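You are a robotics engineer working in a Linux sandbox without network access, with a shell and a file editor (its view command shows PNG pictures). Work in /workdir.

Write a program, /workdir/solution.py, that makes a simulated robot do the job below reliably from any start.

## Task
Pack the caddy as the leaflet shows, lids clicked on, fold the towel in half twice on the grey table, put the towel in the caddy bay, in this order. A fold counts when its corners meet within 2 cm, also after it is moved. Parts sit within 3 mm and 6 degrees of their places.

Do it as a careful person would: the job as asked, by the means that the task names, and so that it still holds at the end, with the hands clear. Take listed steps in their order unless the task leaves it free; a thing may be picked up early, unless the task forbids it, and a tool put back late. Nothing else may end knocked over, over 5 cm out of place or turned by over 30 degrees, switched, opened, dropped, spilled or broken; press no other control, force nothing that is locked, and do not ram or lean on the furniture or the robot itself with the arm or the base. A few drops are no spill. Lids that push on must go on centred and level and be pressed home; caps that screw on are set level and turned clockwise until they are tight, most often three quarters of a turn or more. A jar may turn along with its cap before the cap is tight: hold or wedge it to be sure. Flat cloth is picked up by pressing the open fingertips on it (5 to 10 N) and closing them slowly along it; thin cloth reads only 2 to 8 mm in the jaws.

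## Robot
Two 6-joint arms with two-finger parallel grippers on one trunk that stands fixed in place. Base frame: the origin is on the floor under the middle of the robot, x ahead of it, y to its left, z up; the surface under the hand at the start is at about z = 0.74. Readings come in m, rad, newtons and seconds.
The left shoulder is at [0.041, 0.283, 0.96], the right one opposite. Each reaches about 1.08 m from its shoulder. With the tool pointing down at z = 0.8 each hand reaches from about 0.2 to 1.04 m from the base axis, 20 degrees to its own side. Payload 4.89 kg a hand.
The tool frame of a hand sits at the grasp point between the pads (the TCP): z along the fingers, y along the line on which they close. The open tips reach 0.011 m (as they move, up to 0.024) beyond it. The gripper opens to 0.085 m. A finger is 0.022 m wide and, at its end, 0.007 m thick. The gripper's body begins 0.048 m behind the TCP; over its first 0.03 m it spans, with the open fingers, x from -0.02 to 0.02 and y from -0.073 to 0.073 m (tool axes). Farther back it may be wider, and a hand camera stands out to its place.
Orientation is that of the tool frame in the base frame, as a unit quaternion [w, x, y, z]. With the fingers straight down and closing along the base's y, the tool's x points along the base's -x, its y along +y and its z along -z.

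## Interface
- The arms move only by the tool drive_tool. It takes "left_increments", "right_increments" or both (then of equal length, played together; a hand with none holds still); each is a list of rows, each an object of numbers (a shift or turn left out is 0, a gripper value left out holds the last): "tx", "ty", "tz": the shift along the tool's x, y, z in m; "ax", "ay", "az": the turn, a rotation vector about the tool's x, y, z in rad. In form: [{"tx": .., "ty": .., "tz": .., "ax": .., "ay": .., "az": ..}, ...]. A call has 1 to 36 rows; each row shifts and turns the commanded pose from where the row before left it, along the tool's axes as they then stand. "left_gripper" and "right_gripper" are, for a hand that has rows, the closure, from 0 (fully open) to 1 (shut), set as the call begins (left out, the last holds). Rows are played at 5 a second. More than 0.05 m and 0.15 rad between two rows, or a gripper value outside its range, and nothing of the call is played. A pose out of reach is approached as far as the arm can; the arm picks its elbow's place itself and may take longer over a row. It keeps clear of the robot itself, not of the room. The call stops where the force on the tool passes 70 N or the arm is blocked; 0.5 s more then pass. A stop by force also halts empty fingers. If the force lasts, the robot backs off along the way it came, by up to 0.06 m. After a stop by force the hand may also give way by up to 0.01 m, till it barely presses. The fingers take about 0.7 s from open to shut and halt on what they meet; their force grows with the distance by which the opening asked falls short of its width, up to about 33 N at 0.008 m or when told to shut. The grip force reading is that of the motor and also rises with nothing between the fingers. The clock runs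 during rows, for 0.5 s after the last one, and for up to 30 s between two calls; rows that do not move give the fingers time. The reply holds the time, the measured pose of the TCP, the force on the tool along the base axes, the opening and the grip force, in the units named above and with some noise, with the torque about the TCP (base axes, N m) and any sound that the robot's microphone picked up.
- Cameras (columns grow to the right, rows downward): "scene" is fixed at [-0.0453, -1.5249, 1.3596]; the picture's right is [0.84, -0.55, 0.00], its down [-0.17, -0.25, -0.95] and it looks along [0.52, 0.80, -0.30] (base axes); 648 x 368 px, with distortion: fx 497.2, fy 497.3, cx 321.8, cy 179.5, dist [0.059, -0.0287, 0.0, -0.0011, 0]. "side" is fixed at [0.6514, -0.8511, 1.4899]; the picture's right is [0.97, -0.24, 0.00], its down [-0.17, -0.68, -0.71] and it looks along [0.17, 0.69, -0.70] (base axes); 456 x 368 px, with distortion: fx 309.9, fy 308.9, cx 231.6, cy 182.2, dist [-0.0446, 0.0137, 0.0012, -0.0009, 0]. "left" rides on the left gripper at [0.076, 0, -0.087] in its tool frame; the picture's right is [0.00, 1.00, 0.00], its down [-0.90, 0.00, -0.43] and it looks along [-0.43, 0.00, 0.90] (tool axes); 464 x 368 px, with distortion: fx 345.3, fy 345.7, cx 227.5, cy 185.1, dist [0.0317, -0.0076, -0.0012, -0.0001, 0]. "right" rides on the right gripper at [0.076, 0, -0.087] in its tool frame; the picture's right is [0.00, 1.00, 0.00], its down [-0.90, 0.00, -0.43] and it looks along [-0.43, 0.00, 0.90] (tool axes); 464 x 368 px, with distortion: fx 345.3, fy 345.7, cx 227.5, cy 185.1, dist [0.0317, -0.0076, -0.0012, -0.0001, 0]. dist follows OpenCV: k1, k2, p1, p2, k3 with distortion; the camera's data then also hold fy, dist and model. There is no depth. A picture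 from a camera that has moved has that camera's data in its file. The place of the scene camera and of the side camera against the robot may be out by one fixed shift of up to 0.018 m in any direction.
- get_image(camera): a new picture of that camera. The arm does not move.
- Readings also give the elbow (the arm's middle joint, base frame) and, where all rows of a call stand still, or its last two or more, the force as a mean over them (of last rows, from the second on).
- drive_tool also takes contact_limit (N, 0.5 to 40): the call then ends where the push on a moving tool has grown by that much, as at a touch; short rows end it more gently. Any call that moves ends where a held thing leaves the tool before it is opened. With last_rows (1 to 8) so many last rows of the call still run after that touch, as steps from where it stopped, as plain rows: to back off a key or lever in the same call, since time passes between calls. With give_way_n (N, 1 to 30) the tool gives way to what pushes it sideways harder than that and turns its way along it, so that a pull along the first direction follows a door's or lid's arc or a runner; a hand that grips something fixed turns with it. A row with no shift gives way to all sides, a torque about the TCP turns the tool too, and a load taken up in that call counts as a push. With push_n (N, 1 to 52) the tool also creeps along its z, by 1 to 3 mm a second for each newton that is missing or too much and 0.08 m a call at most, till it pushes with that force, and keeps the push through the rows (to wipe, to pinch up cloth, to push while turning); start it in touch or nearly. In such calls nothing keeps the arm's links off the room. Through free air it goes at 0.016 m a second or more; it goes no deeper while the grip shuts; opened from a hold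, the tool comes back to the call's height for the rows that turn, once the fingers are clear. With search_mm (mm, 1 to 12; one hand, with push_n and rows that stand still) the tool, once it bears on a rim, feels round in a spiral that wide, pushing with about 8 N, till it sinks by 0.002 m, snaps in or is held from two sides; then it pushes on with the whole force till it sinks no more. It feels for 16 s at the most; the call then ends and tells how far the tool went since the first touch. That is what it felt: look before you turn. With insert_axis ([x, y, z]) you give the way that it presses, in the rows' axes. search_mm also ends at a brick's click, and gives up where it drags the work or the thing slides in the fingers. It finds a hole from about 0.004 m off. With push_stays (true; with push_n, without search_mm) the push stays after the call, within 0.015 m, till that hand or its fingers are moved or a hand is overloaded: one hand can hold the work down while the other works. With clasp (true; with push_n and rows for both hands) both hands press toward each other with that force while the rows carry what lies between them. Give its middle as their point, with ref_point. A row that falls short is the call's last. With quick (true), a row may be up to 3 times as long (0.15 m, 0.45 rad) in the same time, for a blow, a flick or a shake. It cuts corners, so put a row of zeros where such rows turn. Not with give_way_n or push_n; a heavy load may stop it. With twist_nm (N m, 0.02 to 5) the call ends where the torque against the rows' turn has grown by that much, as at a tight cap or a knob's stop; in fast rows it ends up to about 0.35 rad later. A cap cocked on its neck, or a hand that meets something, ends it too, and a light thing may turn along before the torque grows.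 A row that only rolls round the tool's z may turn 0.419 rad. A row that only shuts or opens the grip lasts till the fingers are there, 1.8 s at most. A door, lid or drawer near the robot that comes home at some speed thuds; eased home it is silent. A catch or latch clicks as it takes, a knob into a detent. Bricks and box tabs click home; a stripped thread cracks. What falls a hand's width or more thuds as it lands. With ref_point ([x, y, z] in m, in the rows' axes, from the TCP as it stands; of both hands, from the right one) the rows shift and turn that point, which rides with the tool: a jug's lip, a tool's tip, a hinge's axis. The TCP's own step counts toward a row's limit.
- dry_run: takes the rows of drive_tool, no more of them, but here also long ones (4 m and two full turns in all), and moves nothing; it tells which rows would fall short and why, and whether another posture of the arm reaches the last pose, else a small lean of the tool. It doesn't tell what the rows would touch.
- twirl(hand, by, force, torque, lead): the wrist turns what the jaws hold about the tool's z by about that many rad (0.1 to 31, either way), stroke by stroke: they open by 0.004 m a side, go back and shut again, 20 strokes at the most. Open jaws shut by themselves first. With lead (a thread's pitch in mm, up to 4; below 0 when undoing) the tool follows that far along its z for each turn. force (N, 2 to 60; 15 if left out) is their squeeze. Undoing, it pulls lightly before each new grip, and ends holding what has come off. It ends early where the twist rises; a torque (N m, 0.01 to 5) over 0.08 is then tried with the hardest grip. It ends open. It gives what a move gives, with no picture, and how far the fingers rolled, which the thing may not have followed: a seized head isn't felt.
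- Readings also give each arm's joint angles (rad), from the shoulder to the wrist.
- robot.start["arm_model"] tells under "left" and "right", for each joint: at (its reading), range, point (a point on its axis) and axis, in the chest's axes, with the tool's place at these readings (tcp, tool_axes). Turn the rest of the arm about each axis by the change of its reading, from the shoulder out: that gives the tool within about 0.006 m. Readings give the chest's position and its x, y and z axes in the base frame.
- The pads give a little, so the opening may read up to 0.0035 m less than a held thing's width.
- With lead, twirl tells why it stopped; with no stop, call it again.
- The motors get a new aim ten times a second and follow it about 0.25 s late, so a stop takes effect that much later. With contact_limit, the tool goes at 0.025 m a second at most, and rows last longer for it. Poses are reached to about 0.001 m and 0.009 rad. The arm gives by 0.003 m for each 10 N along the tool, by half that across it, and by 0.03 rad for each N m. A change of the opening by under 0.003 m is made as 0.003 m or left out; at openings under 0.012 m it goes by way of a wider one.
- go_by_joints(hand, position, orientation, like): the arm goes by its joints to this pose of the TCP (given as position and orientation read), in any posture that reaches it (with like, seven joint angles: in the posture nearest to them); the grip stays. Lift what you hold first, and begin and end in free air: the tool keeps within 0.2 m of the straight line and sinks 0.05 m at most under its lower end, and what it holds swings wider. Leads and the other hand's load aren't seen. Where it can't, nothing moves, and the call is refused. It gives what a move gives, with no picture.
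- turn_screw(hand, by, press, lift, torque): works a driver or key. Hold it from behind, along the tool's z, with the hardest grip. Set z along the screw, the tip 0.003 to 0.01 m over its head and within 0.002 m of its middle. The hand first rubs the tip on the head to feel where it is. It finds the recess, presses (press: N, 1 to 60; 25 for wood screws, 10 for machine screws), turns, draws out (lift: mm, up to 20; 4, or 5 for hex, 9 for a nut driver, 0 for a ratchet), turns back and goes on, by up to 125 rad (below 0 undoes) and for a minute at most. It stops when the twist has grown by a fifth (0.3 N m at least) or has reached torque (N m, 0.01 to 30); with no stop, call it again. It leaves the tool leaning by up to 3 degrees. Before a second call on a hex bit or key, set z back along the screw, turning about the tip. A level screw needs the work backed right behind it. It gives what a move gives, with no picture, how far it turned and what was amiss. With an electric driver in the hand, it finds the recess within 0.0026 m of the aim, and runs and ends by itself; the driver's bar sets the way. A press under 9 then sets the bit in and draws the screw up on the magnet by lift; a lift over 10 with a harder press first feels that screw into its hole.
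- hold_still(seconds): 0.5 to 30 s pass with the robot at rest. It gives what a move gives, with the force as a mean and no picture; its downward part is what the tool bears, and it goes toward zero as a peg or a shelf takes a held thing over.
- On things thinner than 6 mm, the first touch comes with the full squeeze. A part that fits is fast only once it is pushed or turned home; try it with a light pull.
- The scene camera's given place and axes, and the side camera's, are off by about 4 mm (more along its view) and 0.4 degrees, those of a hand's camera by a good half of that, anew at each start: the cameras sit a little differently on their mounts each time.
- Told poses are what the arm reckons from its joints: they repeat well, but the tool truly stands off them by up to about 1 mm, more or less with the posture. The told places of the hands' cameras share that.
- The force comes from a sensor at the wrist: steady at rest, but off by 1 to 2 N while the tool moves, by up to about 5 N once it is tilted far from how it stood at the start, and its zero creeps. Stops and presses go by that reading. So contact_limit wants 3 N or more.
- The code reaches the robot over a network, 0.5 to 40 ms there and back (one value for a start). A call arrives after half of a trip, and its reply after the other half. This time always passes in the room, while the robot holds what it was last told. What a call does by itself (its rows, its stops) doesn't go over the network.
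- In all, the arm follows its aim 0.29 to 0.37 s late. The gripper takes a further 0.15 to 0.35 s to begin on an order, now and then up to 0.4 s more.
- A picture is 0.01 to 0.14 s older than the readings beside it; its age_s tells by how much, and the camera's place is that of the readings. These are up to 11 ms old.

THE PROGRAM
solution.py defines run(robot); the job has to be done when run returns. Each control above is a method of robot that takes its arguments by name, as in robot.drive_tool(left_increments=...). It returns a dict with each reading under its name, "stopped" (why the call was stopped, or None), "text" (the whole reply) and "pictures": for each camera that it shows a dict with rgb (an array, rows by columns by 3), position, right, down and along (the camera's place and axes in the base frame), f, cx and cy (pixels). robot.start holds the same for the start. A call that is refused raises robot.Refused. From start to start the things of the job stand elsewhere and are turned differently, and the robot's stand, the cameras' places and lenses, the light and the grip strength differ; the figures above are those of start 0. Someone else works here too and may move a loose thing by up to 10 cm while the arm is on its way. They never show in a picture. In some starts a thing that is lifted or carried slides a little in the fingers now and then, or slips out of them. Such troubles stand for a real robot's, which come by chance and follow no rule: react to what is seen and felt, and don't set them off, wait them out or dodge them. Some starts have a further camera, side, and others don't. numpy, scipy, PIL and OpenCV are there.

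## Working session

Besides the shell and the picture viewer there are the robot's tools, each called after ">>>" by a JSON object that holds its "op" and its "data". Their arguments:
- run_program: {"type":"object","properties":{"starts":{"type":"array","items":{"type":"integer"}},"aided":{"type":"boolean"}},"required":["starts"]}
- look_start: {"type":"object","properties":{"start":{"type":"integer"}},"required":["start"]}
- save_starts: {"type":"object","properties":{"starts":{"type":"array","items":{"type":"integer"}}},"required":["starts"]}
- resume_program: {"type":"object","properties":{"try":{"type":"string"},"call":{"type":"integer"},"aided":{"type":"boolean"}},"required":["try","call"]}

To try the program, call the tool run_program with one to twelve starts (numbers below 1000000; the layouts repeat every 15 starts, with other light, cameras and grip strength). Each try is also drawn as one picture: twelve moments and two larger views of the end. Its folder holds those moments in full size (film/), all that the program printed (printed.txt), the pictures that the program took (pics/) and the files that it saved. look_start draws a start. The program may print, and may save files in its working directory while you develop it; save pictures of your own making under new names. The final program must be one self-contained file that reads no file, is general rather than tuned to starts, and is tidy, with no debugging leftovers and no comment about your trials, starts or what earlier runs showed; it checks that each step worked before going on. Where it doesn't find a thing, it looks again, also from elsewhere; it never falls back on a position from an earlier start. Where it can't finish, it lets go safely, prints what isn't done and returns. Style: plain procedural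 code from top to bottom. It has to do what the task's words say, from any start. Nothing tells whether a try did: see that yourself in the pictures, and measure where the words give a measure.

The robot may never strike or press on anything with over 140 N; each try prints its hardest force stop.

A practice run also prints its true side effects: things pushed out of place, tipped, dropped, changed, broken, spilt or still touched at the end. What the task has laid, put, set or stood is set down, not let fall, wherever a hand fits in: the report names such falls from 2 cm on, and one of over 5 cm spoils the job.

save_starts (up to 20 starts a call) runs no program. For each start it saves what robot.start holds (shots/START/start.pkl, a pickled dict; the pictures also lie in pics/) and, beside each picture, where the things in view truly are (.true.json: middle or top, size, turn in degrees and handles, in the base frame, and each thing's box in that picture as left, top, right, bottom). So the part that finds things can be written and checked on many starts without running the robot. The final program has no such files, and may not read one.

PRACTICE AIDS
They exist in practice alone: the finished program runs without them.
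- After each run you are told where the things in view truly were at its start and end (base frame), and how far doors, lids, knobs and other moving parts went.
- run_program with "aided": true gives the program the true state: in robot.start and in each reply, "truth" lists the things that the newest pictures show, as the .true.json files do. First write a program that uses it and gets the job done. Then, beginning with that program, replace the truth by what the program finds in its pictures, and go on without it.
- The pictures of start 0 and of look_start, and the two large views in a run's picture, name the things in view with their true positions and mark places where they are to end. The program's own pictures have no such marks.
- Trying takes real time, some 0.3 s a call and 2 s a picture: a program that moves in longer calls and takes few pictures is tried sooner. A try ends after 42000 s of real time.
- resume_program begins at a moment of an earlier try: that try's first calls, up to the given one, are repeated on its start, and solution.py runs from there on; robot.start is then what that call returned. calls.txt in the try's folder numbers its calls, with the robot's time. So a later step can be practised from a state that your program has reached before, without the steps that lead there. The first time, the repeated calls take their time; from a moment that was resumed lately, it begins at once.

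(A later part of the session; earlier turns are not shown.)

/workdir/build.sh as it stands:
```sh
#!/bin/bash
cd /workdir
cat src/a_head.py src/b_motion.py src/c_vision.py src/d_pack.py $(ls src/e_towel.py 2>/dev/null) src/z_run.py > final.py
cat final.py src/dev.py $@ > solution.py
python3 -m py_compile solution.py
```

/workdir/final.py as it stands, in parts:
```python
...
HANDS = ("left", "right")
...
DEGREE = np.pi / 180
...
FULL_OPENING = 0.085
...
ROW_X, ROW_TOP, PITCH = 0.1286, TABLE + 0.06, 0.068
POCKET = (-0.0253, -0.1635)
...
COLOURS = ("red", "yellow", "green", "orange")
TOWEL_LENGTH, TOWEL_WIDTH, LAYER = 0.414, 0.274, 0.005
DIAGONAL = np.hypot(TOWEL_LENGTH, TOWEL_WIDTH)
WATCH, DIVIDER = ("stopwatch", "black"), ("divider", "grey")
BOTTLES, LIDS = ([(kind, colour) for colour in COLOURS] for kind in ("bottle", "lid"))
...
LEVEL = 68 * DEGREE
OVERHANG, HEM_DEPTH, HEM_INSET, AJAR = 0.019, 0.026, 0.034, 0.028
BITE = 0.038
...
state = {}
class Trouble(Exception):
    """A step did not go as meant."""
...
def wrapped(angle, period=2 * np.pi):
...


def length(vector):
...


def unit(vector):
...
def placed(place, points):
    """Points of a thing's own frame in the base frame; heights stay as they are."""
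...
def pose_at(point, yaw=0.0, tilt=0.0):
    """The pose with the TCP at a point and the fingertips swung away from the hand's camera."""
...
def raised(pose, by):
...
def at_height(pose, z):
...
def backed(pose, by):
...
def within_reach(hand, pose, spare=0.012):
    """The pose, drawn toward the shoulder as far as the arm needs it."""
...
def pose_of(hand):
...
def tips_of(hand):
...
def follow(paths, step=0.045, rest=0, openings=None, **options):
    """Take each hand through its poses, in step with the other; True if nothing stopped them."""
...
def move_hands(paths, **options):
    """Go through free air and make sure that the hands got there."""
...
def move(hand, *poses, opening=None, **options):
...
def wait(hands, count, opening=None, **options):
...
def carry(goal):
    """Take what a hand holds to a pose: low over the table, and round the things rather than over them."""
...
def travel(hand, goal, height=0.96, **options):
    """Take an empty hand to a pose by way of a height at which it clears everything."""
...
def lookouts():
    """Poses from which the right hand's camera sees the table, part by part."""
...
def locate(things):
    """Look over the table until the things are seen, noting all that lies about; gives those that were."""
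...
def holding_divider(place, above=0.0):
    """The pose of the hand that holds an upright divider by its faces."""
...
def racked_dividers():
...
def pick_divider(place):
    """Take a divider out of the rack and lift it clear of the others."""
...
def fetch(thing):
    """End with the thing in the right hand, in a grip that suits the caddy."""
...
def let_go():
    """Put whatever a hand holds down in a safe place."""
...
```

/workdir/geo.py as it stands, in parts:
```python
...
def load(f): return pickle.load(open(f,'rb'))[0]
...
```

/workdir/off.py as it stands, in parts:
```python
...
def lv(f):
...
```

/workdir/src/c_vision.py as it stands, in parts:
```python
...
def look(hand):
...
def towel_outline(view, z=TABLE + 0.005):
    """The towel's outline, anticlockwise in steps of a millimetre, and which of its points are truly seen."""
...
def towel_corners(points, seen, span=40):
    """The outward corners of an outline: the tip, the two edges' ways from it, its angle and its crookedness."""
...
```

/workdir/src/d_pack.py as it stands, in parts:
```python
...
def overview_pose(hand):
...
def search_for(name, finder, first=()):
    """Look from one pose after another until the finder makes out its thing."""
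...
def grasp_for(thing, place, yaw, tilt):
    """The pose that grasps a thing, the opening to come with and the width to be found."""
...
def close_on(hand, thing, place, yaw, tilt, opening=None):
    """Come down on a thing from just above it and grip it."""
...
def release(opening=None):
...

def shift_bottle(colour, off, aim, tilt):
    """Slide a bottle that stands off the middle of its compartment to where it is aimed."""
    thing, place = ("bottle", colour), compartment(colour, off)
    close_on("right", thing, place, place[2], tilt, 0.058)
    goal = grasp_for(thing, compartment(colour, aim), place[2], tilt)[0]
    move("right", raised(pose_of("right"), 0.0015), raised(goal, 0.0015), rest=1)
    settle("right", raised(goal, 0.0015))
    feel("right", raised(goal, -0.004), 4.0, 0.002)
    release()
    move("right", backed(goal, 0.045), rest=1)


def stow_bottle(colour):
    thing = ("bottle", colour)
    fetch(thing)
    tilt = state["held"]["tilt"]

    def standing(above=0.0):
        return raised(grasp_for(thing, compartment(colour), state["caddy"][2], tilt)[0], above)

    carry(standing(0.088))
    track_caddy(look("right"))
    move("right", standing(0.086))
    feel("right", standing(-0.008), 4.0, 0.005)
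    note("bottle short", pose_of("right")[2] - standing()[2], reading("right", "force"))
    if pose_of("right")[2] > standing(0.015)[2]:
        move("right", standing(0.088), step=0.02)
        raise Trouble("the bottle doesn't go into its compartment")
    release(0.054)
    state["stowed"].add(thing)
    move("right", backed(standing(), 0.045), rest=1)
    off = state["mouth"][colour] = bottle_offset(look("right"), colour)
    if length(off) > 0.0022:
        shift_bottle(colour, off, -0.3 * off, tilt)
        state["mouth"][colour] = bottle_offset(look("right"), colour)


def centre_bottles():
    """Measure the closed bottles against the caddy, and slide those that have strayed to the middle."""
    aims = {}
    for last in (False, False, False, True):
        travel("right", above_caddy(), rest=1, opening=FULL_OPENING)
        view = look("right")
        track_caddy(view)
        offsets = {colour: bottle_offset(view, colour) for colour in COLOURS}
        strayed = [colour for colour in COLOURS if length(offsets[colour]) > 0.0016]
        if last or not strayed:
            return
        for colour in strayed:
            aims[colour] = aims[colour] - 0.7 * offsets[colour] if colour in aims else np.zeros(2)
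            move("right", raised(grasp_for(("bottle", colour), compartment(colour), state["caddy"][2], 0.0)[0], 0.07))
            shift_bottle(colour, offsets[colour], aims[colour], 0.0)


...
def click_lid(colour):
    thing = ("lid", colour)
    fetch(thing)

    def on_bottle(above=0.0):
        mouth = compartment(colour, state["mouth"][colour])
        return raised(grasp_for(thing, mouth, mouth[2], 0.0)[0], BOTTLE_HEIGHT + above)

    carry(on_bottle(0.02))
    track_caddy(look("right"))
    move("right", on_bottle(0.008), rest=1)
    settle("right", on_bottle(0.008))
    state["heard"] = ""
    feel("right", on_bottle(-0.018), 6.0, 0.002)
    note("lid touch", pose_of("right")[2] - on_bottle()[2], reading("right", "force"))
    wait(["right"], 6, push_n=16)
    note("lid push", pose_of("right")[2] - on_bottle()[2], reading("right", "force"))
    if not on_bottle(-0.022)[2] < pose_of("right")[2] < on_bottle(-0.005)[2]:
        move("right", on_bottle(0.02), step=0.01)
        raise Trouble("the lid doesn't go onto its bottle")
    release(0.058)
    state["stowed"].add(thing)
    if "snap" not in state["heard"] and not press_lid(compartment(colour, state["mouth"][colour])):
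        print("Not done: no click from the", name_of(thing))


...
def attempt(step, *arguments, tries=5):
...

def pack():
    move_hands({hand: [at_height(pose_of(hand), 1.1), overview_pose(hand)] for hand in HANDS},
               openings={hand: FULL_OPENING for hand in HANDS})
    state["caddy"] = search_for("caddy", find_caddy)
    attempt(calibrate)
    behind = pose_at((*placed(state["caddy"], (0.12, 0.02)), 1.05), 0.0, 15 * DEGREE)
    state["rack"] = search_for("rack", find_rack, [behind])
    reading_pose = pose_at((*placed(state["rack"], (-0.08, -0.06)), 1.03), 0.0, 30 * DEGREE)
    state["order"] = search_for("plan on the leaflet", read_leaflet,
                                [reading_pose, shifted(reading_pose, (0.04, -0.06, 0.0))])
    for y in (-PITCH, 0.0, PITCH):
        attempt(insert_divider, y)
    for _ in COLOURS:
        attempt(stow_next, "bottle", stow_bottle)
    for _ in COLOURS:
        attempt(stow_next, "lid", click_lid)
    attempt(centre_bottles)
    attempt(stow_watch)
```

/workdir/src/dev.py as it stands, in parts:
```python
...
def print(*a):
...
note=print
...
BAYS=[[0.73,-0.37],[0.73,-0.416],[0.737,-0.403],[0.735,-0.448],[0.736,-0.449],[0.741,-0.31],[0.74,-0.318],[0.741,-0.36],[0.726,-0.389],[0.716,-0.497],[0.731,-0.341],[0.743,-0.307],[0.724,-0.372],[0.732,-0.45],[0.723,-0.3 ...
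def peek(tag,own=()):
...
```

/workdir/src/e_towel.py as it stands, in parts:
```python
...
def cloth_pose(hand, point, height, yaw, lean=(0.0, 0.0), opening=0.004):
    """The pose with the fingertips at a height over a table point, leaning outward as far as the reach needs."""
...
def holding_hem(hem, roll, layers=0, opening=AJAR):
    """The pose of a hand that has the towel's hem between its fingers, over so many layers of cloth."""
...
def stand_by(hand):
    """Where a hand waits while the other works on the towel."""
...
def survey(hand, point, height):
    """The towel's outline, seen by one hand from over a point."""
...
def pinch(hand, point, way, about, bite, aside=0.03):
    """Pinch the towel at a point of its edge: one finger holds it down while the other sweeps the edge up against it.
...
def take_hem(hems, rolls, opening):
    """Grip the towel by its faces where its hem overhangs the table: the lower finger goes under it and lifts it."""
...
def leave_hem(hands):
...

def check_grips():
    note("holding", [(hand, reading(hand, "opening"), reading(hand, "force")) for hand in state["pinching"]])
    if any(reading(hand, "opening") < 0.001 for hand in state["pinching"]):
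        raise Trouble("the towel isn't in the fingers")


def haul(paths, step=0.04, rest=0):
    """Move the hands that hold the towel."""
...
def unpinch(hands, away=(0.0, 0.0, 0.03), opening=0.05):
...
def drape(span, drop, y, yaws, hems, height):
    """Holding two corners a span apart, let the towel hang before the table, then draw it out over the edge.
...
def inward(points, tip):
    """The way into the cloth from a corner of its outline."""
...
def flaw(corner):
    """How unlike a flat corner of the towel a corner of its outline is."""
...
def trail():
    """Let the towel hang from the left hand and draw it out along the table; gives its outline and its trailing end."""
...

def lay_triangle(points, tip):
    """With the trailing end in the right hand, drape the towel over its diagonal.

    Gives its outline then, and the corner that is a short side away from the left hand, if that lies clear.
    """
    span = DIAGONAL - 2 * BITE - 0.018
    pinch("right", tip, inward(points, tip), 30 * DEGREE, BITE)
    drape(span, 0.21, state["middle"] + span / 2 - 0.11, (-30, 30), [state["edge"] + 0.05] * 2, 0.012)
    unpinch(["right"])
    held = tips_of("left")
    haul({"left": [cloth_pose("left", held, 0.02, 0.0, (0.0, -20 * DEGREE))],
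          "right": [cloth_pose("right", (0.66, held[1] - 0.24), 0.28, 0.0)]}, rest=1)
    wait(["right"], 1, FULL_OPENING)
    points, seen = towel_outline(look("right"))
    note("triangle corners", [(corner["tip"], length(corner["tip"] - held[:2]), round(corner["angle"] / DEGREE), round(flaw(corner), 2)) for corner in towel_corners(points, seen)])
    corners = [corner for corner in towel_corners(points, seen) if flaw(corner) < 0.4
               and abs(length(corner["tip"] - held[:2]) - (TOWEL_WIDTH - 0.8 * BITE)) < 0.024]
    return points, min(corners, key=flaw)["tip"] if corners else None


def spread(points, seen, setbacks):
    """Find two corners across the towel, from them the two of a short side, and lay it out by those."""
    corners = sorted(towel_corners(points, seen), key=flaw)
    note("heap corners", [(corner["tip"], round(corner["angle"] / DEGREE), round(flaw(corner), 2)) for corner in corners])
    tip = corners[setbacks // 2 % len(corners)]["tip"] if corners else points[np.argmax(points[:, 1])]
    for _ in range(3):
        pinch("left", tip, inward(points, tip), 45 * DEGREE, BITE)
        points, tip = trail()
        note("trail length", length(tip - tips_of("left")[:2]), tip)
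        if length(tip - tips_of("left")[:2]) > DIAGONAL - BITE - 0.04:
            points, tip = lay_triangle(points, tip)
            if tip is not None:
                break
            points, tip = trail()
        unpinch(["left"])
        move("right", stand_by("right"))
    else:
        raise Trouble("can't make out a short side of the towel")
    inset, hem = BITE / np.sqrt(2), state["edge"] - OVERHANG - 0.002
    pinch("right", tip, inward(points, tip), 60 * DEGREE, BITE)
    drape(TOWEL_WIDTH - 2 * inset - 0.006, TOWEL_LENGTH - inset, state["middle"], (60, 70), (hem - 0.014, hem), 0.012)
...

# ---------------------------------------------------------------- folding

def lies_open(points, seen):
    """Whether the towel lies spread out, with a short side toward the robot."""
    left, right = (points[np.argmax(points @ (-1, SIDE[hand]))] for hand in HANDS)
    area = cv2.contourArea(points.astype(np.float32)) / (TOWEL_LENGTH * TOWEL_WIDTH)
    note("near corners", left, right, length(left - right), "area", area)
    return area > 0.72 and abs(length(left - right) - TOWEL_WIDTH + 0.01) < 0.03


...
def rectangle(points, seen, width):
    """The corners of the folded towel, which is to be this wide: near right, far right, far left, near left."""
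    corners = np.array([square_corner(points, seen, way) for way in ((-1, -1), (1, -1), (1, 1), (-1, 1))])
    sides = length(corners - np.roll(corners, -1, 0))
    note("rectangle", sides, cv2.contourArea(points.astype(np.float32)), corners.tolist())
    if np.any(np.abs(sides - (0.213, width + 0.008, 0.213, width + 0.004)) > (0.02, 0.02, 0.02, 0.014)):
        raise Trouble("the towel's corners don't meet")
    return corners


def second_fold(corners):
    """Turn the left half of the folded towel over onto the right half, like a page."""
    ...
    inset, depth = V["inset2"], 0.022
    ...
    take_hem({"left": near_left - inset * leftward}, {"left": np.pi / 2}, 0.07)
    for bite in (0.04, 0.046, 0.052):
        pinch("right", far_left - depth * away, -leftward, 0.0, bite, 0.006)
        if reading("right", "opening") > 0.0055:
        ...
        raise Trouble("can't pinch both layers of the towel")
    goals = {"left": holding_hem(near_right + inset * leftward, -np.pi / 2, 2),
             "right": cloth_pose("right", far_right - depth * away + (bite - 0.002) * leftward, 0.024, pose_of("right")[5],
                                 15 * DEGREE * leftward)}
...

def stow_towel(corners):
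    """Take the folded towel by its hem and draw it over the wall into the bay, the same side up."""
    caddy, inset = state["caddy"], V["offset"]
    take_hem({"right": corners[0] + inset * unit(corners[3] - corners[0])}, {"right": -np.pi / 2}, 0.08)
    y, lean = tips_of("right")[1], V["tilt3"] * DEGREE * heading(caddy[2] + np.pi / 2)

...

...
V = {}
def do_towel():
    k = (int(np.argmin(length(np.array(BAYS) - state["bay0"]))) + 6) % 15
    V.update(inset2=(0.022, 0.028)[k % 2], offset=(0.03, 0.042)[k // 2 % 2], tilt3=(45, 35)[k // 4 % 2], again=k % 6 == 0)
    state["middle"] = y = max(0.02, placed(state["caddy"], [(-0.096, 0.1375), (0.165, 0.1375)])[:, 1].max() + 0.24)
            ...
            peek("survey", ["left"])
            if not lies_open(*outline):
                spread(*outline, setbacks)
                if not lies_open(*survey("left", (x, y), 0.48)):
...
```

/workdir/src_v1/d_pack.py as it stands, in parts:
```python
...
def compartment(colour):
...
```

```bash
cd /workdir && python3 - <<'EOF'
import re
p='src/d_pack.py'; s=open(p).read()
s=s.replace('''def shift_bottle(colour, off, aim, tilt):
    """Slide a bottle that stands off the middle of its compartment to where it is aimed."""
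    thing, place = ("bottle", colour), compartment(colour, off)
    close_on("right", thing, place, place[2], tilt, 0.058)
    goal = grasp_for(thing, compartment(colour, aim), place[2], tilt)[0]
''','''def shift_bottle(colour, off, aim, yaw, tilt):
    """Slide a bottle that stands off the middle of its compartment to where it is aimed."""
    thing = ("bottle", colour)
    close_on("right", thing, compartment(colour, off), yaw, tilt, 0.062 if ("lid", colour) in state["stowed"] else 0.056)
    goal = grasp_for(thing, compartment(colour, aim), yaw, tilt)[0]
''')
s=s.replace("shift_bottle(colour, off, -0.3 * off, tilt)",'shift_bottle(colour, off, -0.3 * off, state["caddy"][2], tilt)')
s=s.replace('''length(offsets[colour]) > 0.0016]''','''length(offsets[colour]) > 0.0017]''')
s=s.replace('''            move("right", raised(grasp_for(("bottle", colour), compartment(colour), state["caddy"][2], 0.0)[0], 0.07))
            shift_bottle(colour, offsets[colour], aims[colour], 0.0)''','''            yaw = state["caddy"][2] - np.pi / 2
            move("right", raised(grasp_for(("bottle", colour), compartment(colour), yaw, 0.0)[0], 0.07))
            shift_bottle(colour, offsets[colour], aims[colour], yaw, 0.0)''')
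s=s.replace('''    release(0.058)
''','''    release(0.054)
''')
open(p,'w').write(s)

p='src/e_towel.py'; s=open(p).read()
a=s.index('def lay_triangle'); b=s.index('# ---------------------------------------------------------------- folding')
s=s[:a]+'''def lay_triangle(points, tip):
    """With the trailing end in the right hand, drape the towel over its diagonal.

    Gives its outline then, and the corners that lie clear on the robot's side of the diagonal, from the left hand on.
    """
    span = DIAGONAL - 2 * BITE - 0.018
    pinch("right", tip, inward(points, tip), 30 * DEGREE, BITE)
    drape(span, 0.21, state["middle"] + span / 2 - 0.11, (-30, 30), [state["edge"] + 0.05] * 2, 0.012)
    unpinch(["right"])
    held = tips_of("left")
    haul({"left": [cloth_pose("left", held, 0.02, 0.0, (0.0, -20 * DEGREE))],
          "right": [cloth_pose("right", (0.66, held[1] - 0.24), 0.28, 0.0)]}, rest=1)
    wait(["right"], 1, FULL_OPENING)
    points, seen = towel_outline(look("right"))
    note("triangle corners", [(corner["tip"], length(corner["tip"] - held[:2]), round(corner["angle"] / DEGREE), round(flaw(corner), 2)) for corner in towel_corners(points, seen)])
    tips = [corner["tip"] for corner in towel_corners(points, seen) if flaw(corner) < 0.4
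            and abs(corner["angle"] - np.pi / 2) < 12 * DEGREE and corner["tip"][0] < held[0] - 0.1]
    return points, sorted(tips, key=lambda tip: length(tip - held[:2]))


def spread(points, seen, setbacks):
    """Find two corners across the towel, from them the two of a short side, and lay it out by those."""
    corners = sorted(towel_corners(points, seen), key=flaw)
    note("heap corners", [(corner["tip"], round(corner["angle"] / DEGREE), round(flaw(corner), 2)) for corner in corners])
    tip = corners[setbacks // 2 % len(corners)]["tip"] if corners else points[np.argmax(points[:, 1])]
    for _ in range(4):
        pinch("left", tip, inward(points, tip), 45 * DEGREE, BITE)
        points, tip = trail()
        note("trail length", length(tip - tips_of("left")[:2]), tip)
        if length(tip - tips_of("left")[:2]) > DIAGONAL - BITE - 0.04:
            points, tips = lay_triangle(points, tip)
            if tips:
                tip = tips[0]
                if 0.19 < length(tip - tips_of("left")[:2]) < 0.27:
                    break
            else:
                points, tip = trail()
        unpinch(["left"])
        move("right", stand_by("right"))
    else:
        raise Trouble("can't make out a short side of the towel")
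    beneath = length(tip - tips_of("left")[:2]) < (0.224, 0.232, 0.215)[setbacks % 3]
    note("beneath", beneath, length(tip - tips_of("left")[:2]))
    inset, hem = BITE / np.sqrt(2), state["edge"] - OVERHANG - 0.002
    pinch("right", tip, inward(points, tip), 60 * DEGREE, BITE)
    drape(TOWEL_WIDTH - 2 * inset - 0.006, TOWEL_LENGTH - inset, state["middle"], (-60 if beneath else 60, 70),
          (hem - 0.014, hem), 0.012)
    unpinch(HANDS)


'''+s[b:]
s=s.replace('''    """Whether the towel lies spread out, with a short side toward the robot."""''','''    """Whether the towel lies spread out, with a short side along the table's edge."""''')
s=s.replace('''    return area > 0.72 and abs(length(left - right) - TOWEL_WIDTH + 0.01) < 0.03
''','''    off = np.abs((left + right) / 2 - (state["edge"] - OVERHANG, state["middle"]))
    return (area > 0.72 and abs(length(left - right) - TOWEL_WIDTH + 0.01) < 0.03 and abs(left[0] - right[0]) < 0.045
            and np.all(off < (0.06, 0.05)))
''')
s=s.replace('''def check_grips():''','''def crimp(hand, tilt):
    """Bend the held hem up and back again, so that its layers take the same set."""
    held, tips = pose_of(hand), tips_of(hand)
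    poses = [cloth_pose(hand, tips, 0.016, held[5], (lean, 0.0)) for lean in ((LEVEL + tilt) / 2, tilt)]
    haul({hand: poses}, 0.02, 2)
    peek("crimp")
    haul({hand: [poses[0], held]}, 0.02)


def check_grips():''')
s=s.replace('''    for bite in (0.04, 0.046, 0.052):
''','''    if V["bend"] is not None:
        crimp("left", V["bend"] * DEGREE)
        peek("bent")
    for bite in (0.04, 0.046, 0.052):
''')
s=s.replace('''holding_hem(near_right + inset * leftward, -np.pi / 2, 2),''','''holding_hem(near_right + (inset + 0.007) * leftward - 0.002 * away, -np.pi / 2, 2),''')
s=s.replace("(bite - 0.002) * leftward","(bite - 0.005) * leftward")
s=s.replace('''    if np.any(np.abs(sides - (0.213, width + 0.008, 0.213, width + 0.004)) > (0.02, 0.02, 0.02, 0.014)):''','''    if np.any(np.abs(sides - (0.213, width + 0.008, 0.213, width + 0.002)) > (0.02, 0.02, 0.02, 0.016)):''')
s=s.replace('''    V.update(inset2=(0.022, 0.028)[k % 2], offset=(0.03, 0.042)[k // 2 % 2], tilt3=(45, 35)[k // 4 % 2], again=k % 6 == 0)''',
'''    V.update(inset2=(0.015, 0.024)[k % 2], bend=(None, 10, -20)[k % 3], offset=(0.016, 0.03)[k // 2 % 2], tilt3=40, crimp=k // 4 % 2)''')
s=s.replace('''            stow_towel(corners)
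            if V.pop("again", False):
                raise Trouble("practice: once more")
''','''            if V["crimp"]:
                take_hem({"right": corners[0] + 0.013 * unit(corners[3] - corners[0])}, {"right": -np.pi / 2}, 0.08)
                crimp("right", 0.0)
                leave_hem(["right"])
                corners = rectangle(*survey("right", (x, y - 0.07), 0.18), TOWEL_WIDTH / 2)
                peek("crimped", ["right"])
            stow_towel(corners)
''')
s=s.replace('''            if not lies_open(*outline):
                spread''','''            if setbacks % 3 == 2 or not lies_open(*outline):
                spread''')
open(p,'w').write(s)

p='src/dev.py'; s=open(p).read()
s+='''
_drv=drive
CAP=[1500]
def drive(*a,**k):
    if state['reply'].get('t',0)>CAP[0]: print('CAP reached'); raise SystemExit
    return _drv(*a,**k)
_dt=do_towel
def do_towel():
    CAP[0]=state['reply']['t']+440
    try: _dt()
    except SystemExit: pass
'''
open(p,'w').write(s)
open('src/x5.py','w').write('''
def pack():
    for t in state['robot'].start['truth']:
        if t['name']=='caddy bay': state['bay0']=np.array(t['top'][:2])
    move_hands({hand: [at_height(pose_of(hand), 1.1), overview_pose(hand)] for hand in HANDS}, openings={hand: FULL_OPENING for hand in HANDS})
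    state["caddy"] = search_for("caddy", find_caddy)
    attempt(calibrate)
    behind = pose_at((*placed(state["caddy"], (0.12, 0.02)), 1.05), 0.0, 15 * DEGREE)
    state["rack"] = search_for("rack", find_rack, [behind])
    state['order']=list(COLOURS)
    print('PACKED')
''')
EOF
cat src/x3.py | head -30; grep -h "near corners" runs/016_start*/log.txt | cut -c1-120 | awk '$NF>0.7' | head -40
```

```text
# ---- pinch experiment on the exposed corner
def tw(cam):
    r = state["robot"].get_image(camera=cam)
    t = [x for x in r["truth"] if x["name"] == "towel"]
    if t: state["tw"] = t[0]
    return np.array(state["tw"]["own_corners"]), make_view(r["pictures"][cam], cam, pose_of(cam), float(reading(cam, "opening")))

# closing (0 = along long edge b, 90 = along short edge a, 45 diagonal, -45 across), a, b, opening, steps
D = 0.7071
TR = [
 [(45, 12*D, 12*D, 42, 3), (0, 8, 10, 42, 3), (90, 33, 10, 42, 3), (-45, 15*D, 15*D, 42, 3)],
 [(45, 20*D, 20*D, 42, 3), (0, 16, 10, 42, 3), (90, 10, 8, 42, 3), (-45, 25*D, 25*D, 42, 3)],
 [(45, 28*D, 28*D, 42, 3), (0, 25, 10, 42, 3), (90, 10, 16, 42, 3), (-45, 47*D, 47*D, 42, 3)],
 [(45, 5*D, 5*D, 42, 3), (0, 33, 10, 42, 3), (90, 10, 25, 42, 3), (45, 35*D, 35*D, 42, 1)],
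 [(45, 45*D, 45*D, 42, 3), (0, 2, 10, 42, 3), (90, 10, 33, 42, 3), (45, 12*D, 12*D, 42, 1)],
 [(45, 35*D, 35*D, 60, 3), (0, 42, 10, 42, 3), (90, 10, 42, 42, 3), (0, 10, 10, 42, 1)],
 [(45, 20*D, 20*D, 60, 3), (0, 8, 22, 60, 3), (90, 22, 16, 60, 3), (0, 33, 33, 42, 1)],
 [(0, 16, 22, 60, 3), (90, 22, 8, 60, 3), (0, 8, 33, 42, 3), (45, 20*D, 20*D, 42, 1)],
 [(0, 33, 22, 60, 3), (90, 22, 33, 60, 3), (0, 16, 33, 42, 3), (45, 8*D, 8*D, 30, 2)],
 [(0, 33, 33, 42, 3), (90, 33, 8, 42, 3), (45, 55*D, 55*D, 42, 3), (0, 8, 5, 30, 2)],
 [(90, 33, 16, 42, 3), (0, 16, 48, 60, 3), (45, 12*D, 12*D, 42, 3), (90, 5, 8, 30, 2)],
 [(90, 33, 33, 42, 3), (0, 16, 28, 76, 4), (45, 28*D, 28*D, 76, 4), (-45, 35*D, 35*D, 70, 4)],
]
def pack():
    for t in state['robot'].start['truth']:
        if t['name']=='caddy bay': state['bay0']=np.array(t['top'][:2])
        if t['name']=='towel': state['tw']=t
def do_towel():
    k = int(np.argmin(length(np.array(BAYS) - state["bay0"])))
[ 659.3 c405] near corners [0.5743 0.1527] [ 0.571 -0.116] 0.2687 area 0.9948
[ 551.9 c335] near corners [0.5727 0.158 ] [ 0.5713 -0.112 ] 0.2700 area 1.0002
[ 766.8 c462] near corners [0.5703 0.1327] [ 0.5653 -0.031 ] 0.1637 area 0.7374
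[ 774.5 c469] near corners [0.572 0.134] [ 0.568  -0.0327] 0.1667 area 0.7367
[ 799.8 c487] near corners [0.576 0.129] [ 0.575 -0.04 ] 0.1690 area 0.7553
[ 720.4 c443] near corners [0.5733 0.2067] [ 0.572 -0.061] 0.2677 area 0.9487
[1119.2 c678] near corners [0.572 0.207] [ 0.5677 -0.061 ] 0.2680 area 1.0119
[ 686.0 c424] near corners [0.571 0.166] [ 0.581 -0.105] 0.2712 area 0.9899
[ 747.6 c449] near corners [0.5743 0.119 ] [ 0.591 -0.153] 0.2725 area 1.0098
[ 640.1 c396] near corners [0.578  0.1527] [ 0.5757 -0.119 ] 0.2717 area 0.9929
[ 918.2 c562] near corners [0.576 0.108] [ 0.5793 -0.1577] 0.2657 area 0.9535
[1510.0 c915] near corners [0.5743 0.1827] [ 0.5753 -0.084 ] 0.2667 area 0.9901
[ 663.9 c396] near corners [0.5723 0.1667] [ 0.581 -0.105] 0.2718 area 1.0051
[ 627.9 c372] near corners [0.5993 0.0767] [ 0.7163 -0.1647] 0.2682 area 0.7954
[ 640.3 c381] near corners [0.6    0.0767] [ 0.7153 -0.165 ] 0.2678 area 0.7954
[ 653.0 c390] near corners [0.6    0.0767] [ 0.7163 -0.1657] 0.2688 area 0.7956
[ 665.8 c399] near corners [0.599 0.076] [ 0.717 -0.166] 0.2692 area 0.7961
[ 680.2 c408] near corners [0.6    0.0767] [ 0.718 -0.167] 0.2707 area 0.7949
[ 692.9 c417] near corners [0.6   0.077] [ 0.717  -0.1657] 0.2694 area 0.7953
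[ 634.7 c395] near corners [0.571  0.1627] [ 0.571 -0.108] 0.2707 area 1.0157
[ 659.4 c410] near corners [0.57   0.1687] [ 0.574 -0.096] 0.2647 area 0.9668
[ 736.6 c430] near corners [0.5713 0.1917] [ 0.5717 -0.081 ] 0.2727 area 0.9248
```

```bash
cd /workdir && python3 - <<'EOF'
import json,glob
for s in range(15):
    T={}
    for f in glob.glob(f'shots/{s}/**/*.true.json',recursive=True):
        d=json.load(open(f)); d=d if isinstance(d,list) else d.get('things',d)
        for t in d: T[t['name']]=t
    o=[]
    for n,t in T.items():
        p=t.get('middle') or t.get('top')
        if p and ('bottle' in n or 'lid' in n or 'watch' in n) and 'place' not in n: o.append((n.split()[0][0]+n.split()[-1][0],round(p[0],2),round(p[1],2)))
    tw=[t for n,t in T.items() if n=='towel']
    print(s,sorted(o,key=lambda a:-a[2])[:4], 'towel', [round(x,2) for x in (tw[0].get('middle') or tw[0].get('top'))[:2]] if tw else None, 'bay',[round(x,2) for x in T['caddy bay']['top'][:2]])
EOF
```

```text
Traceback (most recent call last):
  File "<stdin>", line 12, in <module>
TypeError: 'NoneType' object is not subscriptable
```

```bash
cd /workdir && ls runs/016_start54 | head -40; python3 - <<'EOF'
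exec(open('off.py').read())
for f in sorted(glob.glob('runs/016_start54/0[2-4]*.pkl'))[:6]+sorted(glob.glob('runs/015_start45/1[0-1]*.pkl'))[:3]:
    v,t=lv(f)
    print(f)
    for x in t or []:
        if x['name'].startswith('divider') or ('bottle' in x['name'] and '015' in f): print('   ',{k:v for k,v in x.items() if k not in('box',)})
EOF
```

```text
003_right_search_for.pkl
005_right_calibrate.pkl
007_right_calibrate.pkl
009_right_calibrate.pkl
011_right_calibrate.pkl
013_right_calibrate.pkl
015_right_search_for.pkl
017_right_search_for.pkl
019_right_racked_dividers.pkl
021_right_pick_divider.pkl
027_right_search_for.pkl
029_right_racked_dividers.pkl
031_right_pick_divider.pkl
039_right_insert_divider.pkl
049_right_racked_dividers.pkl
051_right_pick_divider.pkl
059_right_insert_divider.pkl
069_right_racked_dividers.pkl
071_right_search_for.pkl
074_right_search_for.pkl
076_right_racked_dividers.pkl
078_right_search_for.pkl
081_right_search_for.pkl
083_right_racked_dividers.pkl
085_right_search_for.pkl
088_right_search_for.pkl
089_left_locate.pkl
091_right_locate.pkl
093_right_locate.pkl
095_right_pick.pkl
104_right_stow_bottle.pkl
109_right_stow_bottle.pkl
110_left_locate.pkl
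112_right_locate.pkl
114_right_pick.pkl
119_right_stow_bottle.pkl
124_right_stow_bottle.pkl
125_left_locate.pkl
127_right_locate.pkl
129_right_pick.pkl
runs/016_start54/021_right_pick_divider.pkl
runs/016_start54/027_right_search_for.pkl
runs/016_start54/029_right_racked_dividers.pkl
runs/016_start54/031_right_pick_divider.pkl
runs/016_start54/039_right_insert_divider.pkl
runs/016_start54/049_right_racked_dividers.pkl
runs/015_start45/106_right_search_for.pkl
    {'name': 'sports bottle', 'centre': [0.974, -0.049, 0.81], 'size': [0.056, 0.056, 0.14], 'yaw': -85.0, 'tilt': 0, 'foot_top_z': [0.74, 0.88]}
    {'name': 'sports bottle', 'centre': [0.888, 0.075, 0.81], 'size': [0.056, 0.056, 0.14], 'yaw': -27.0, 'tilt': 0, 'foot_top_z': [0.74, 0.88]}
    {'name': 'sports bottle', 'centre': [0.856, -0.417, 0.814], 'size': [0.056, 0.056, 0.14], 'yaw': 40.0, 'tilt': 0, 'foot_top_z': [0.744, 0.884]}
    {'name': 'sports bottle', 'centre': [0.727, -0.377, 0.771], 'size': [0.056, 0.056, 0.14], 'yaw': 151.0, 'tilt': 91, 'foot_top_z': [0.742, 0.8]}
    {'name': 'bottle lid', 'centre': [0.695, 0.067, 0.757], 'size': [0.048, 0.047, 0.034], 'yaw': -177.0, 'tilt': 0, 'foot_top_z': [0.74, 0.774]}
    {'name': 'bottle lid', 'centre': [0.953, -0.162, 0.757], 'size': [0.048, 0.047, 0.034], 'yaw': 137.0, 'tilt': 0, 'foot_top_z': [0.74, 0.774]}
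    {'name': 'bottle lid', 'centre': [0.793, 0.036, 0.757], 'size': [0.048, 0.047, 0.034], 'yaw': -35.0, 'tilt': 0, 'foot_top_z': [0.74, 0.774]}
    {'name': 'bottle lid', 'centre': [0.786, -0.068, 0.757], 'size': [0.048, 0.047, 0.034], 'yaw': 29.0, 'tilt': 0, 'foot_top_z': [0.74, 0.774]}
runs/015_start45/107_left_locate.pkl
    {'name': 'sports bottle', 'centre': [0.974, -0.049, 0.81], 'size': [0.056, 0.056, 0.14], 'yaw': -85.0, 'tilt': 0, 'foot_top_z': [0.74, 0.88]}
    {'name': 'sports bottle', 'centre': [0.888, 0.075, 0.81], 'size': [0.056, 0.056, 0.14], 'yaw': -27.0, 'tilt': 0, 'foot_top_z': [0.74, 0.88]}
    {'name': 'sports bottle', 'centre': [0.856, -0.417, 0.814], 'size': [0.056, 0.056, 0.14], 'yaw': 40.0, 'tilt': 0, 'foot_top_z': [0.744, 0.884]}
    {'name': 'sports bottle', 'centre': [0.727, -0.377, 0.771], 'size': [0.056, 0.056, 0.14], 'yaw': 151.0, 'tilt': 91, 'foot_top_z': [0.742, 0.8]}
    {'name': 'bottle lid', 'centre': [0.695, 0.067, 0.757], 'size': [0.048, 0.047, 0.034], 'yaw': -177.0, 'tilt': 0, 'foot_top_z': [0.74, 0.774]}
    {'name': 'bottle lid', 'centre': [0.953, -0.162, 0.757], 'size': [0.048, 0.047, 0.034], 'yaw': 137.0, 'tilt': 0, 'foot_top_z': [0.74, 0.774]}
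    {'name': 'bottle lid', 'centre': [0.793, 0.036, 0.757], 'size': [0.048, 0.047, 0.034], 'yaw': -35.0, 'tilt': 0, 'foot_top_z': [0.74, 0.774]}
    {'name': 'bottle lid', 'centre': [0.786, -0.068, 0.757], 'size': [0.048, 0.047, 0.034], 'yaw': 29.0, 'tilt': 0, 'foot_top_z': [0.74, 0.774]}
runs/015_start45/109_right_locate.pkl
    {'name': 'sports bottle', 'centre': [0.974, -0.049, 0.81], 'size': [0.056, 0.056, 0.14], 'yaw': -85.0, 'tilt': 0, 'foot_top_z': [0.74, 0.88]}
    {'name': 'sports bottle', 'centre': [0.888, 0.075, 0.81], 'size': [0.056, 0.056, 0.14], 'yaw': -27.0, 'tilt': 0, 'foot_top_z': [0.74, 0.88]}
    {'name': 'sports bottle', 'centre': [0.856, -0.417, 0.814], 'size': [0.056, 0.056, 0.14], 'yaw': 40.0, 'tilt': 0, 'foot_top_z': [0.744, 0.884]}
    {'name': 'sports bottle', 'centre': [0.727, -0.377, 0.771], 'size': [0.056, 0.056, 0.14], 'yaw': 151.0, 'tilt': 91, 'foot_top_z': [0.742, 0.8]}
    {'name': 'bottle lid', 'centre': [0.695, 0.067, 0.757], 'size': [0.048, 0.047, 0.034], 'yaw': -177.0, 'tilt': 0, 'foot_top_z': [0.74, 0.774]}
    {'name': 'bottle lid', 'centre': [0.953, -0.162, 0.757], 'size': [0.048, 0.047, 0.034], 'yaw': 137.0, 'tilt': 0, 'foot_top_z': [0.74, 0.774]}
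    {'name': 'bottle lid', 'centre': [0.793, 0.036, 0.757], 'size': [0.048, 0.047, 0.034], 'yaw': -35.0, 'tilt': 0, 'foot_top_z': [0.74, 0.774]}
    {'name': 'bottle lid', 'centre': [0.786, -0.068, 0.757], 'size': [0.048, 0.047, 0.034], 'yaw': 29.0, 'tilt': 0, 'foot_top_z': [0.74, 0.774]}
```

```bash
cd /workdir && python3 - <<'EOF'
exec(open('off.py').read())
v,t=lv('runs/016_start54/029_right_racked_dividers.pkl')
for x in t: print({k:v for k,v in x.items() if k not in('box',)})
fs=['runs/016_start54/027_right_search_for.pkl','runs/016_start54/029_right_racked_dividers.pkl']
for r,lo in(('014_start29',25),('014_start31',65),('009_start7',69),('015_start40',330),('009_start3',86)):
    g=[f for f in sorted(glob.glob(f'runs/{r}/*right*.pkl')) if int(f.split('/')[-1][:3])>lo][:2]; fs+=g
ims=[]
for f in fs:
    pic=pickle.load(open(f,'rb'))[0]; ims.append(pic['rgb'][::-1,::-1,::-1]); print(f)
cv2.imwrite('v/a.png',np.vstack([np.hstack(ims[i:i+4]) for i in range(0,12,4)]))
EOF
```

```text
{'name': 'training caddy', 'centre': [0.75, -0.525, 0.77], 'size': [0.331, 0.262, 0.06], 'yaw': -89.0, 'tilt': 0, 'foot_top_z': [0.74, 0.8]}
{'name': 'caddy divider', 'centre': [0.965, -0.424, 0.782], 'size': [0.003, 0.063, 0.076], 'yaw': -90.0, 'tilt': 0, 'foot_top_z': [0.744, 0.82]}
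{'name': 'caddy divider', 'centre': [0.964, -0.457, 0.782], 'size': [0.003, 0.063, 0.076], 'yaw': -90.0, 'tilt': 6, 'foot_top_z': [0.744, 0.82]}
{'name': 'caddy divider', 'centre': [1.028, -0.483, 0.751], 'size': [0.003, 0.063, 0.076], 'yaw': -28.0, 'tilt': 100, 'foot_top_z': [0.737, 0.766]}
{'name': 'black stopwatch', 'centre': [0.885, -0.768, 0.75], 'size': [0.049, 0.064, 0.02], 'yaw': 74.0, 'tilt': 0, 'foot_top_z': [0.74, 0.76]}
{'name': 'sports bottle', 'centre': [0.857, -0.064, 0.81], 'size': [0.056, 0.056, 0.14], 'yaw': 41.0, 'tilt': 0, 'foot_top_z': [0.74, 0.88]}
{'name': 'sports bottle', 'centre': [0.923, -0.273, 0.81], 'size': [0.056, 0.056, 0.14], 'yaw': -129.0, 'tilt': 0, 'foot_top_z': [0.74, 0.88]}
{'name': 'sports bottle', 'centre': [0.995, -0.119, 0.81], 'size': [0.056, 0.056, 0.14], 'yaw': -101.0, 'tilt': 0, 'foot_top_z': [0.74, 0.88]}
{'name': 'sports bottle', 'centre': [1.016, 0.011, 0.81], 'size': [0.056, 0.056, 0.14], 'yaw': -29.0, 'tilt': 0, 'foot_top_z': [0.74, 0.88]}
{'name': 'bottle lid', 'centre': [0.723, -0.013, 0.757], 'size': [0.048, 0.047, 0.034], 'yaw': -169.0, 'tilt': 0, 'foot_top_z': [0.74, 0.774]}
{'name': 'bottle lid', 'centre': [0.73, -0.139, 0.757], 'size': [0.048, 0.047, 0.034], 'yaw': 172.0, 'tilt': 0, 'foot_top_z': [0.74, 0.774]}
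{'name': 'bottle lid', 'centre': [0.823, -0.276, 0.757], 'size': [0.048, 0.047, 0.034], 'yaw': -6.0, 'tilt': 0, 'foot_top_z': [0.74, 0.774]}
{'name': 'bottle lid', 'centre': [0.652, -0.223, 0.757], 'size': [0.048, 0.047, 0.034], 'yaw': -81.0, 'tilt': 0, 'foot_top_z': [0.74, 0.774]}
{'name': 'towel', 'centre': [0.788, 0.179, 0.757], 'corners': [[0.734, 0.056, 0.751], [0.887, 0.115, 0.762], [0.855, 0.272, 0.744], [0.622, 0.267, 0.743]], 'top_z': 0.795, 'own_corners': [[0.855, 0.272, 0.744], [0.87, 0.116, 0.742], [0.766, 0.089, 0.79], [0.622, 0.267, 0.743]], 'lies_open': 0.41}
{'name': 'caddy bay', 'top': [0.716, -0.497, 0.744], 'size': [0.264, 0.182], 'yaw': -89.0}
{'name': 'caddy leaflet', 'centre': [1.164, -0.444, 0.873], 'size': [0.42, 0.193, 0.265], 'yaw': -93.0, 'tilt': 0, 'foot_top_z': [0.74, 1.005]}
runs/016_start54/027_right_search_for.pkl
runs/016_start54/029_right_racked_dividers.pkl
runs/014_start29/028_right_search_for.pkl
runs/014_start29/030_right_racked_dividers.pkl
runs/014_start31/068_right_search_for.pkl
runs/014_start31/070_right_racked_dividers.pkl
runs/009_start7/072_right_search_for.pkl
runs/009_start7/074_right_racked_dividers.pkl
runs/015_start40/333_right_search_for.pkl
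runs/015_start40/335_right_search_for.pkl
runs/009_start3/089_right_search_for.pkl
runs/009_start3/092_right_locate.pkl
```

View /workdir/v/a.png

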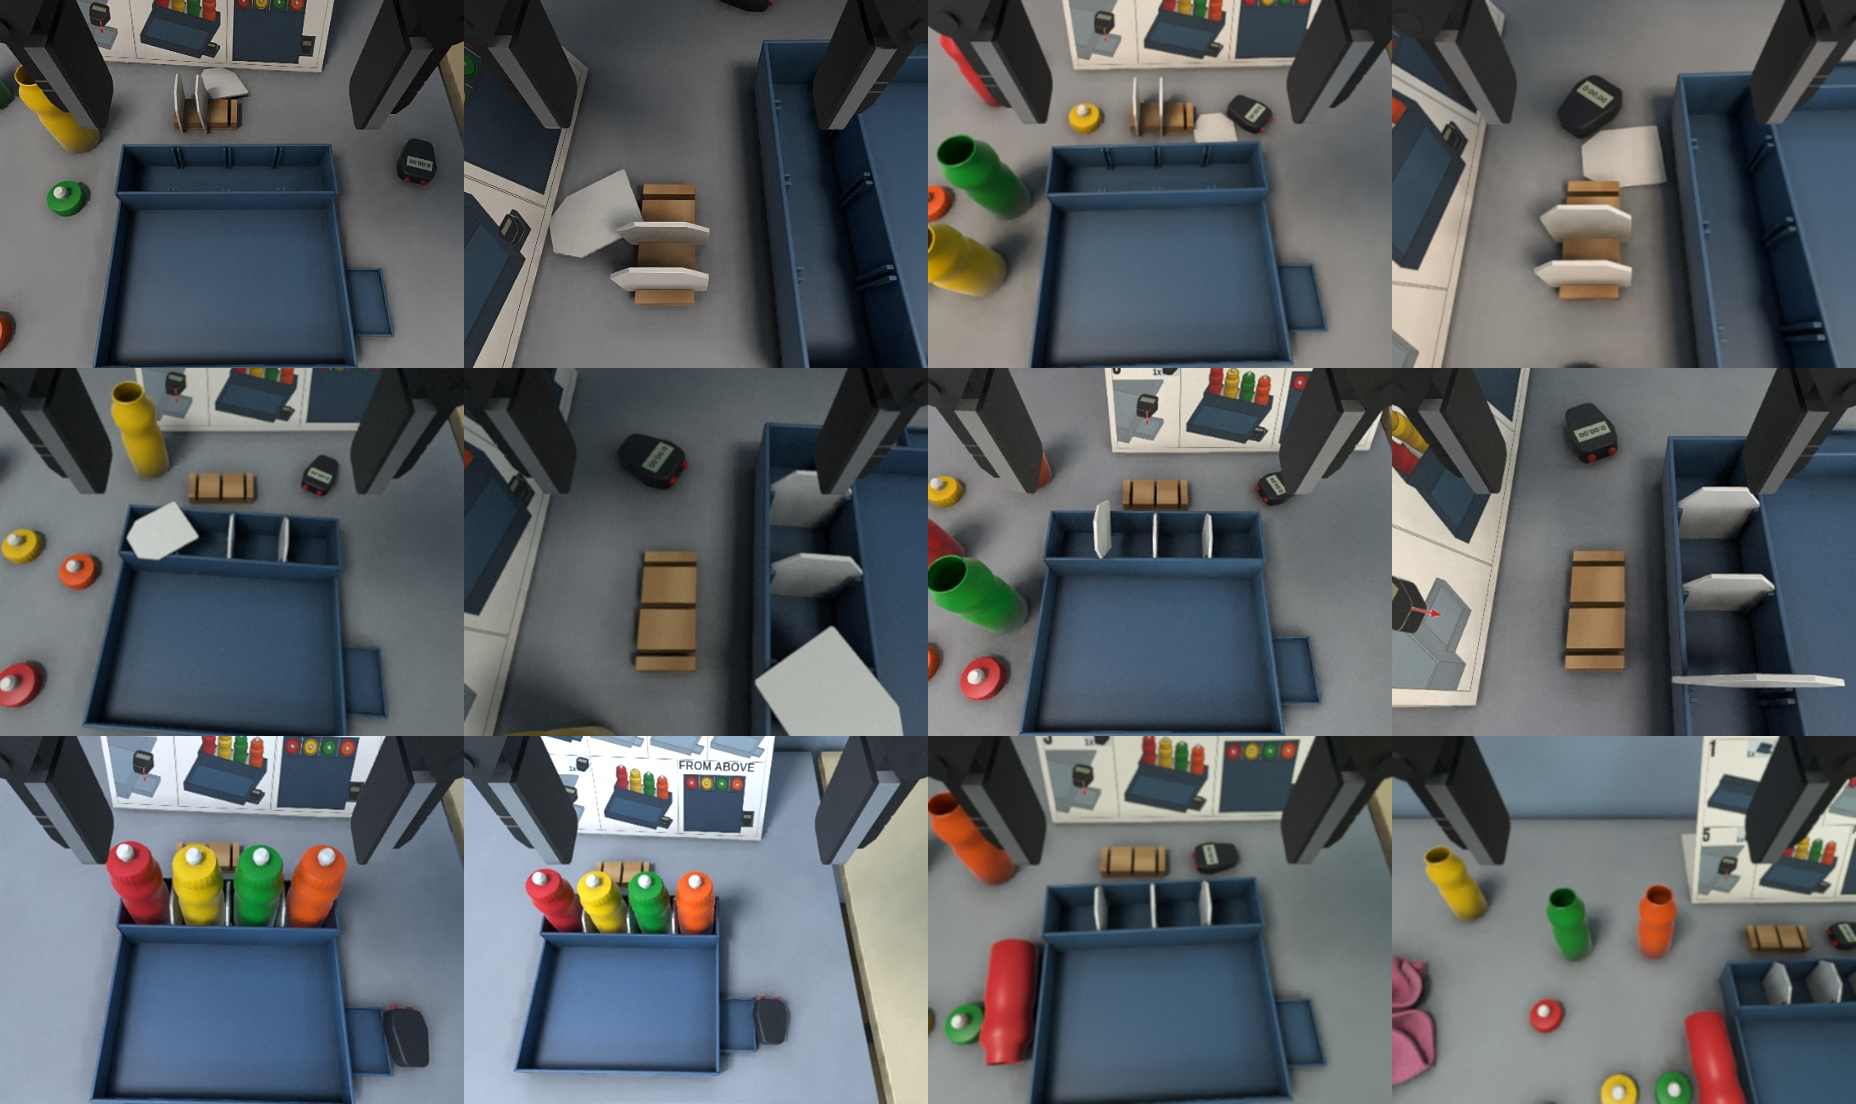

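```bash
cd /workdir && cat > src/x6.py <<'EOF'

# ---- deliberate drops, for pictures of fallen things
RNG=[None]
def poses_around(point):
    return [within_reach("right", backed(pose_at(point, yaw * DEGREE, tilt * DEGREE), 0.22 / np.cos(tilt * DEGREE)))
            for yaw, tilt in ((-90, 20), (-60, -10), (0, 22), (60, -10), (90, 20))]
def truth_of(name):
    return [t for t in state['truth'] or [] if name in t['name']]
def coarse(): return look('right')
def close(): return look('right')
def check(): return look('right')
def cut(poses,lo,hi):
    hand=state['held']['hand']; P=np.array([pose_of(hand),*poses]); d=np.r_[0,np.cumsum(length(np.diff(P[:,:3],axis=0)))]
    f=RNG[0].uniform(lo,hi)*d[-1]; mid=np.array([np.interp(f,d,P[:,k]) for k in range(6)])
    end=np.array([np.interp(f+0.04,d,P[:,k]) for k in range(6)])
    held=state['held']
    _mv(hand,*[p for p,x in zip(P[1:],d[1:]) if x<f],mid,step=0.025)
    state['held']=None
    follow({hand:[end]},step=0.02,rest=2,openings={hand:held.get('width',0.003)+0.007})
    state['loose'].pop(held['thing'],None); state['dropped']=(held['thing'],mid)
    print('DROPPED',held['thing'],mid,round(f/d[-1],2))
_mv=move
def study(name):
    thing,mid=state['dropped']
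    travel('left',overview_pose('left'))
    travel('right',within_reach('right',pose_at((mid[0]-0.06,mid[1],1.15))),rest=1,opening=FULL_OPENING); check()
    T=[t for t in truth_of(name) if t['tilt']>12 or t['foot_top_z'][0]>0.748]
    T=[t for t in T if not any(length(np.subtract(t['centre'],c))<0.004 for c in state['studied'])]
    print('TRUTH',thing,[(t['centre'],t['yaw'],t['tilt'],t['foot_top_z']) for t in T])
    if not T: return False
    state['studied'].append(T[0]['centre']); state['case']=(thing,T[0])
    for pose in lookouts()[1:5]:
        travel('right',within_reach('right',pose),rest=1); coarse()
    for pose in poses_around(np.array(T[0]['centre'])):
        travel('right',pose,rest=2); close()
    return True
def drop_one(thing,goal,lo,hi):
    global move
    fetch(thing)
    def m(hand,*poses,**k):
        cut(poses,lo,hi); raise KeyError
    move=m
    try: carry(goal())
    except KeyError: pass
    finally: move=_mv
def pack():
    k=int(np.argmin(length(np.array(BAYS)-[t['top'][:2] for t in state['robot'].start['truth'] if t['name']=='caddy bay'][0])))
    RNG[0]=np.random.default_rng(k); state['studied']=[]
    move_hands({hand: [at_height(pose_of(hand), 1.1), overview_pose(hand)] for hand in HANDS}, openings={hand: FULL_OPENING for hand in HANDS})
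    state["caddy"] = search_for("caddy", find_caddy)
    attempt(calibrate)
    behind = pose_at((*placed(state["caddy"], (0.12, 0.02)), 1.05), 0.0, 15 * DEGREE)
    state["rack"] = search_for("rack", find_rack, [behind])
    state['order']=list(COLOURS)
    locate([WATCH,*BOTTLES,*LIDS])
    ys=[-PITCH,0.0,PITCH]; state['filled']=[]
    for y in ys[:k%3]: attempt(insert_divider,y); state['filled'].append(y)
    try:
        D=racked_dividers(); state['racked']=D[1:]
        g=holding_divider(D[0]); global move
        def m(hand,*poses,**kw):
            if not state['held']: return _mv(hand,*poses,**kw)
            seat=np.array([*placed(state["caddy"], (ROW_X, ys[k%3])), state["caddy"][2]])
            cut([*poses,holding_divider(seat,0.088),holding_divider(seat,0.072)],0.2,1.0); raise KeyError
        move=m
        try: pick_divider(D[0])
        except KeyError: pass
        finally: move=_mv
        study('divider')
    except Trouble as t: print('trouble',t); let_go()
    for kind,n in(('stopwatch',2),('lid',3),('bottle',3)):
        got=0
        for j in range(n):
            thing=WATCH if kind=='stopwatch' else (kind,COLOURS[(k+j)%4])
            try:
                if thing not in state['loose'] and not locate([thing]): continue
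                def goal():
                    if kind=='stopwatch':
                        p=np.array([*placed(state['caddy'],POCKET),state['caddy'][2]]); return raised(grasp_for(WATCH,p,p[2]+wrapped(state['held']['turn']),0.0)[0],0.05)
                    return raised(grasp_for(thing,compartment(thing[1]),state['caddy'][2],state['held']['tilt'])[0],0.088 if kind=='bottle' else 0.16)
                drop_one(thing,goal,0.5,0.9)
                if study({'stopwatch':'stopwatch','lid':'bottle lid','bottle':'sports bottle'}[kind]): break
            except Trouble as t: print('trouble',t); let_go()
def do_towel(): pass
EOF
./build.sh src/x6.py
```

```text
(no output)
```

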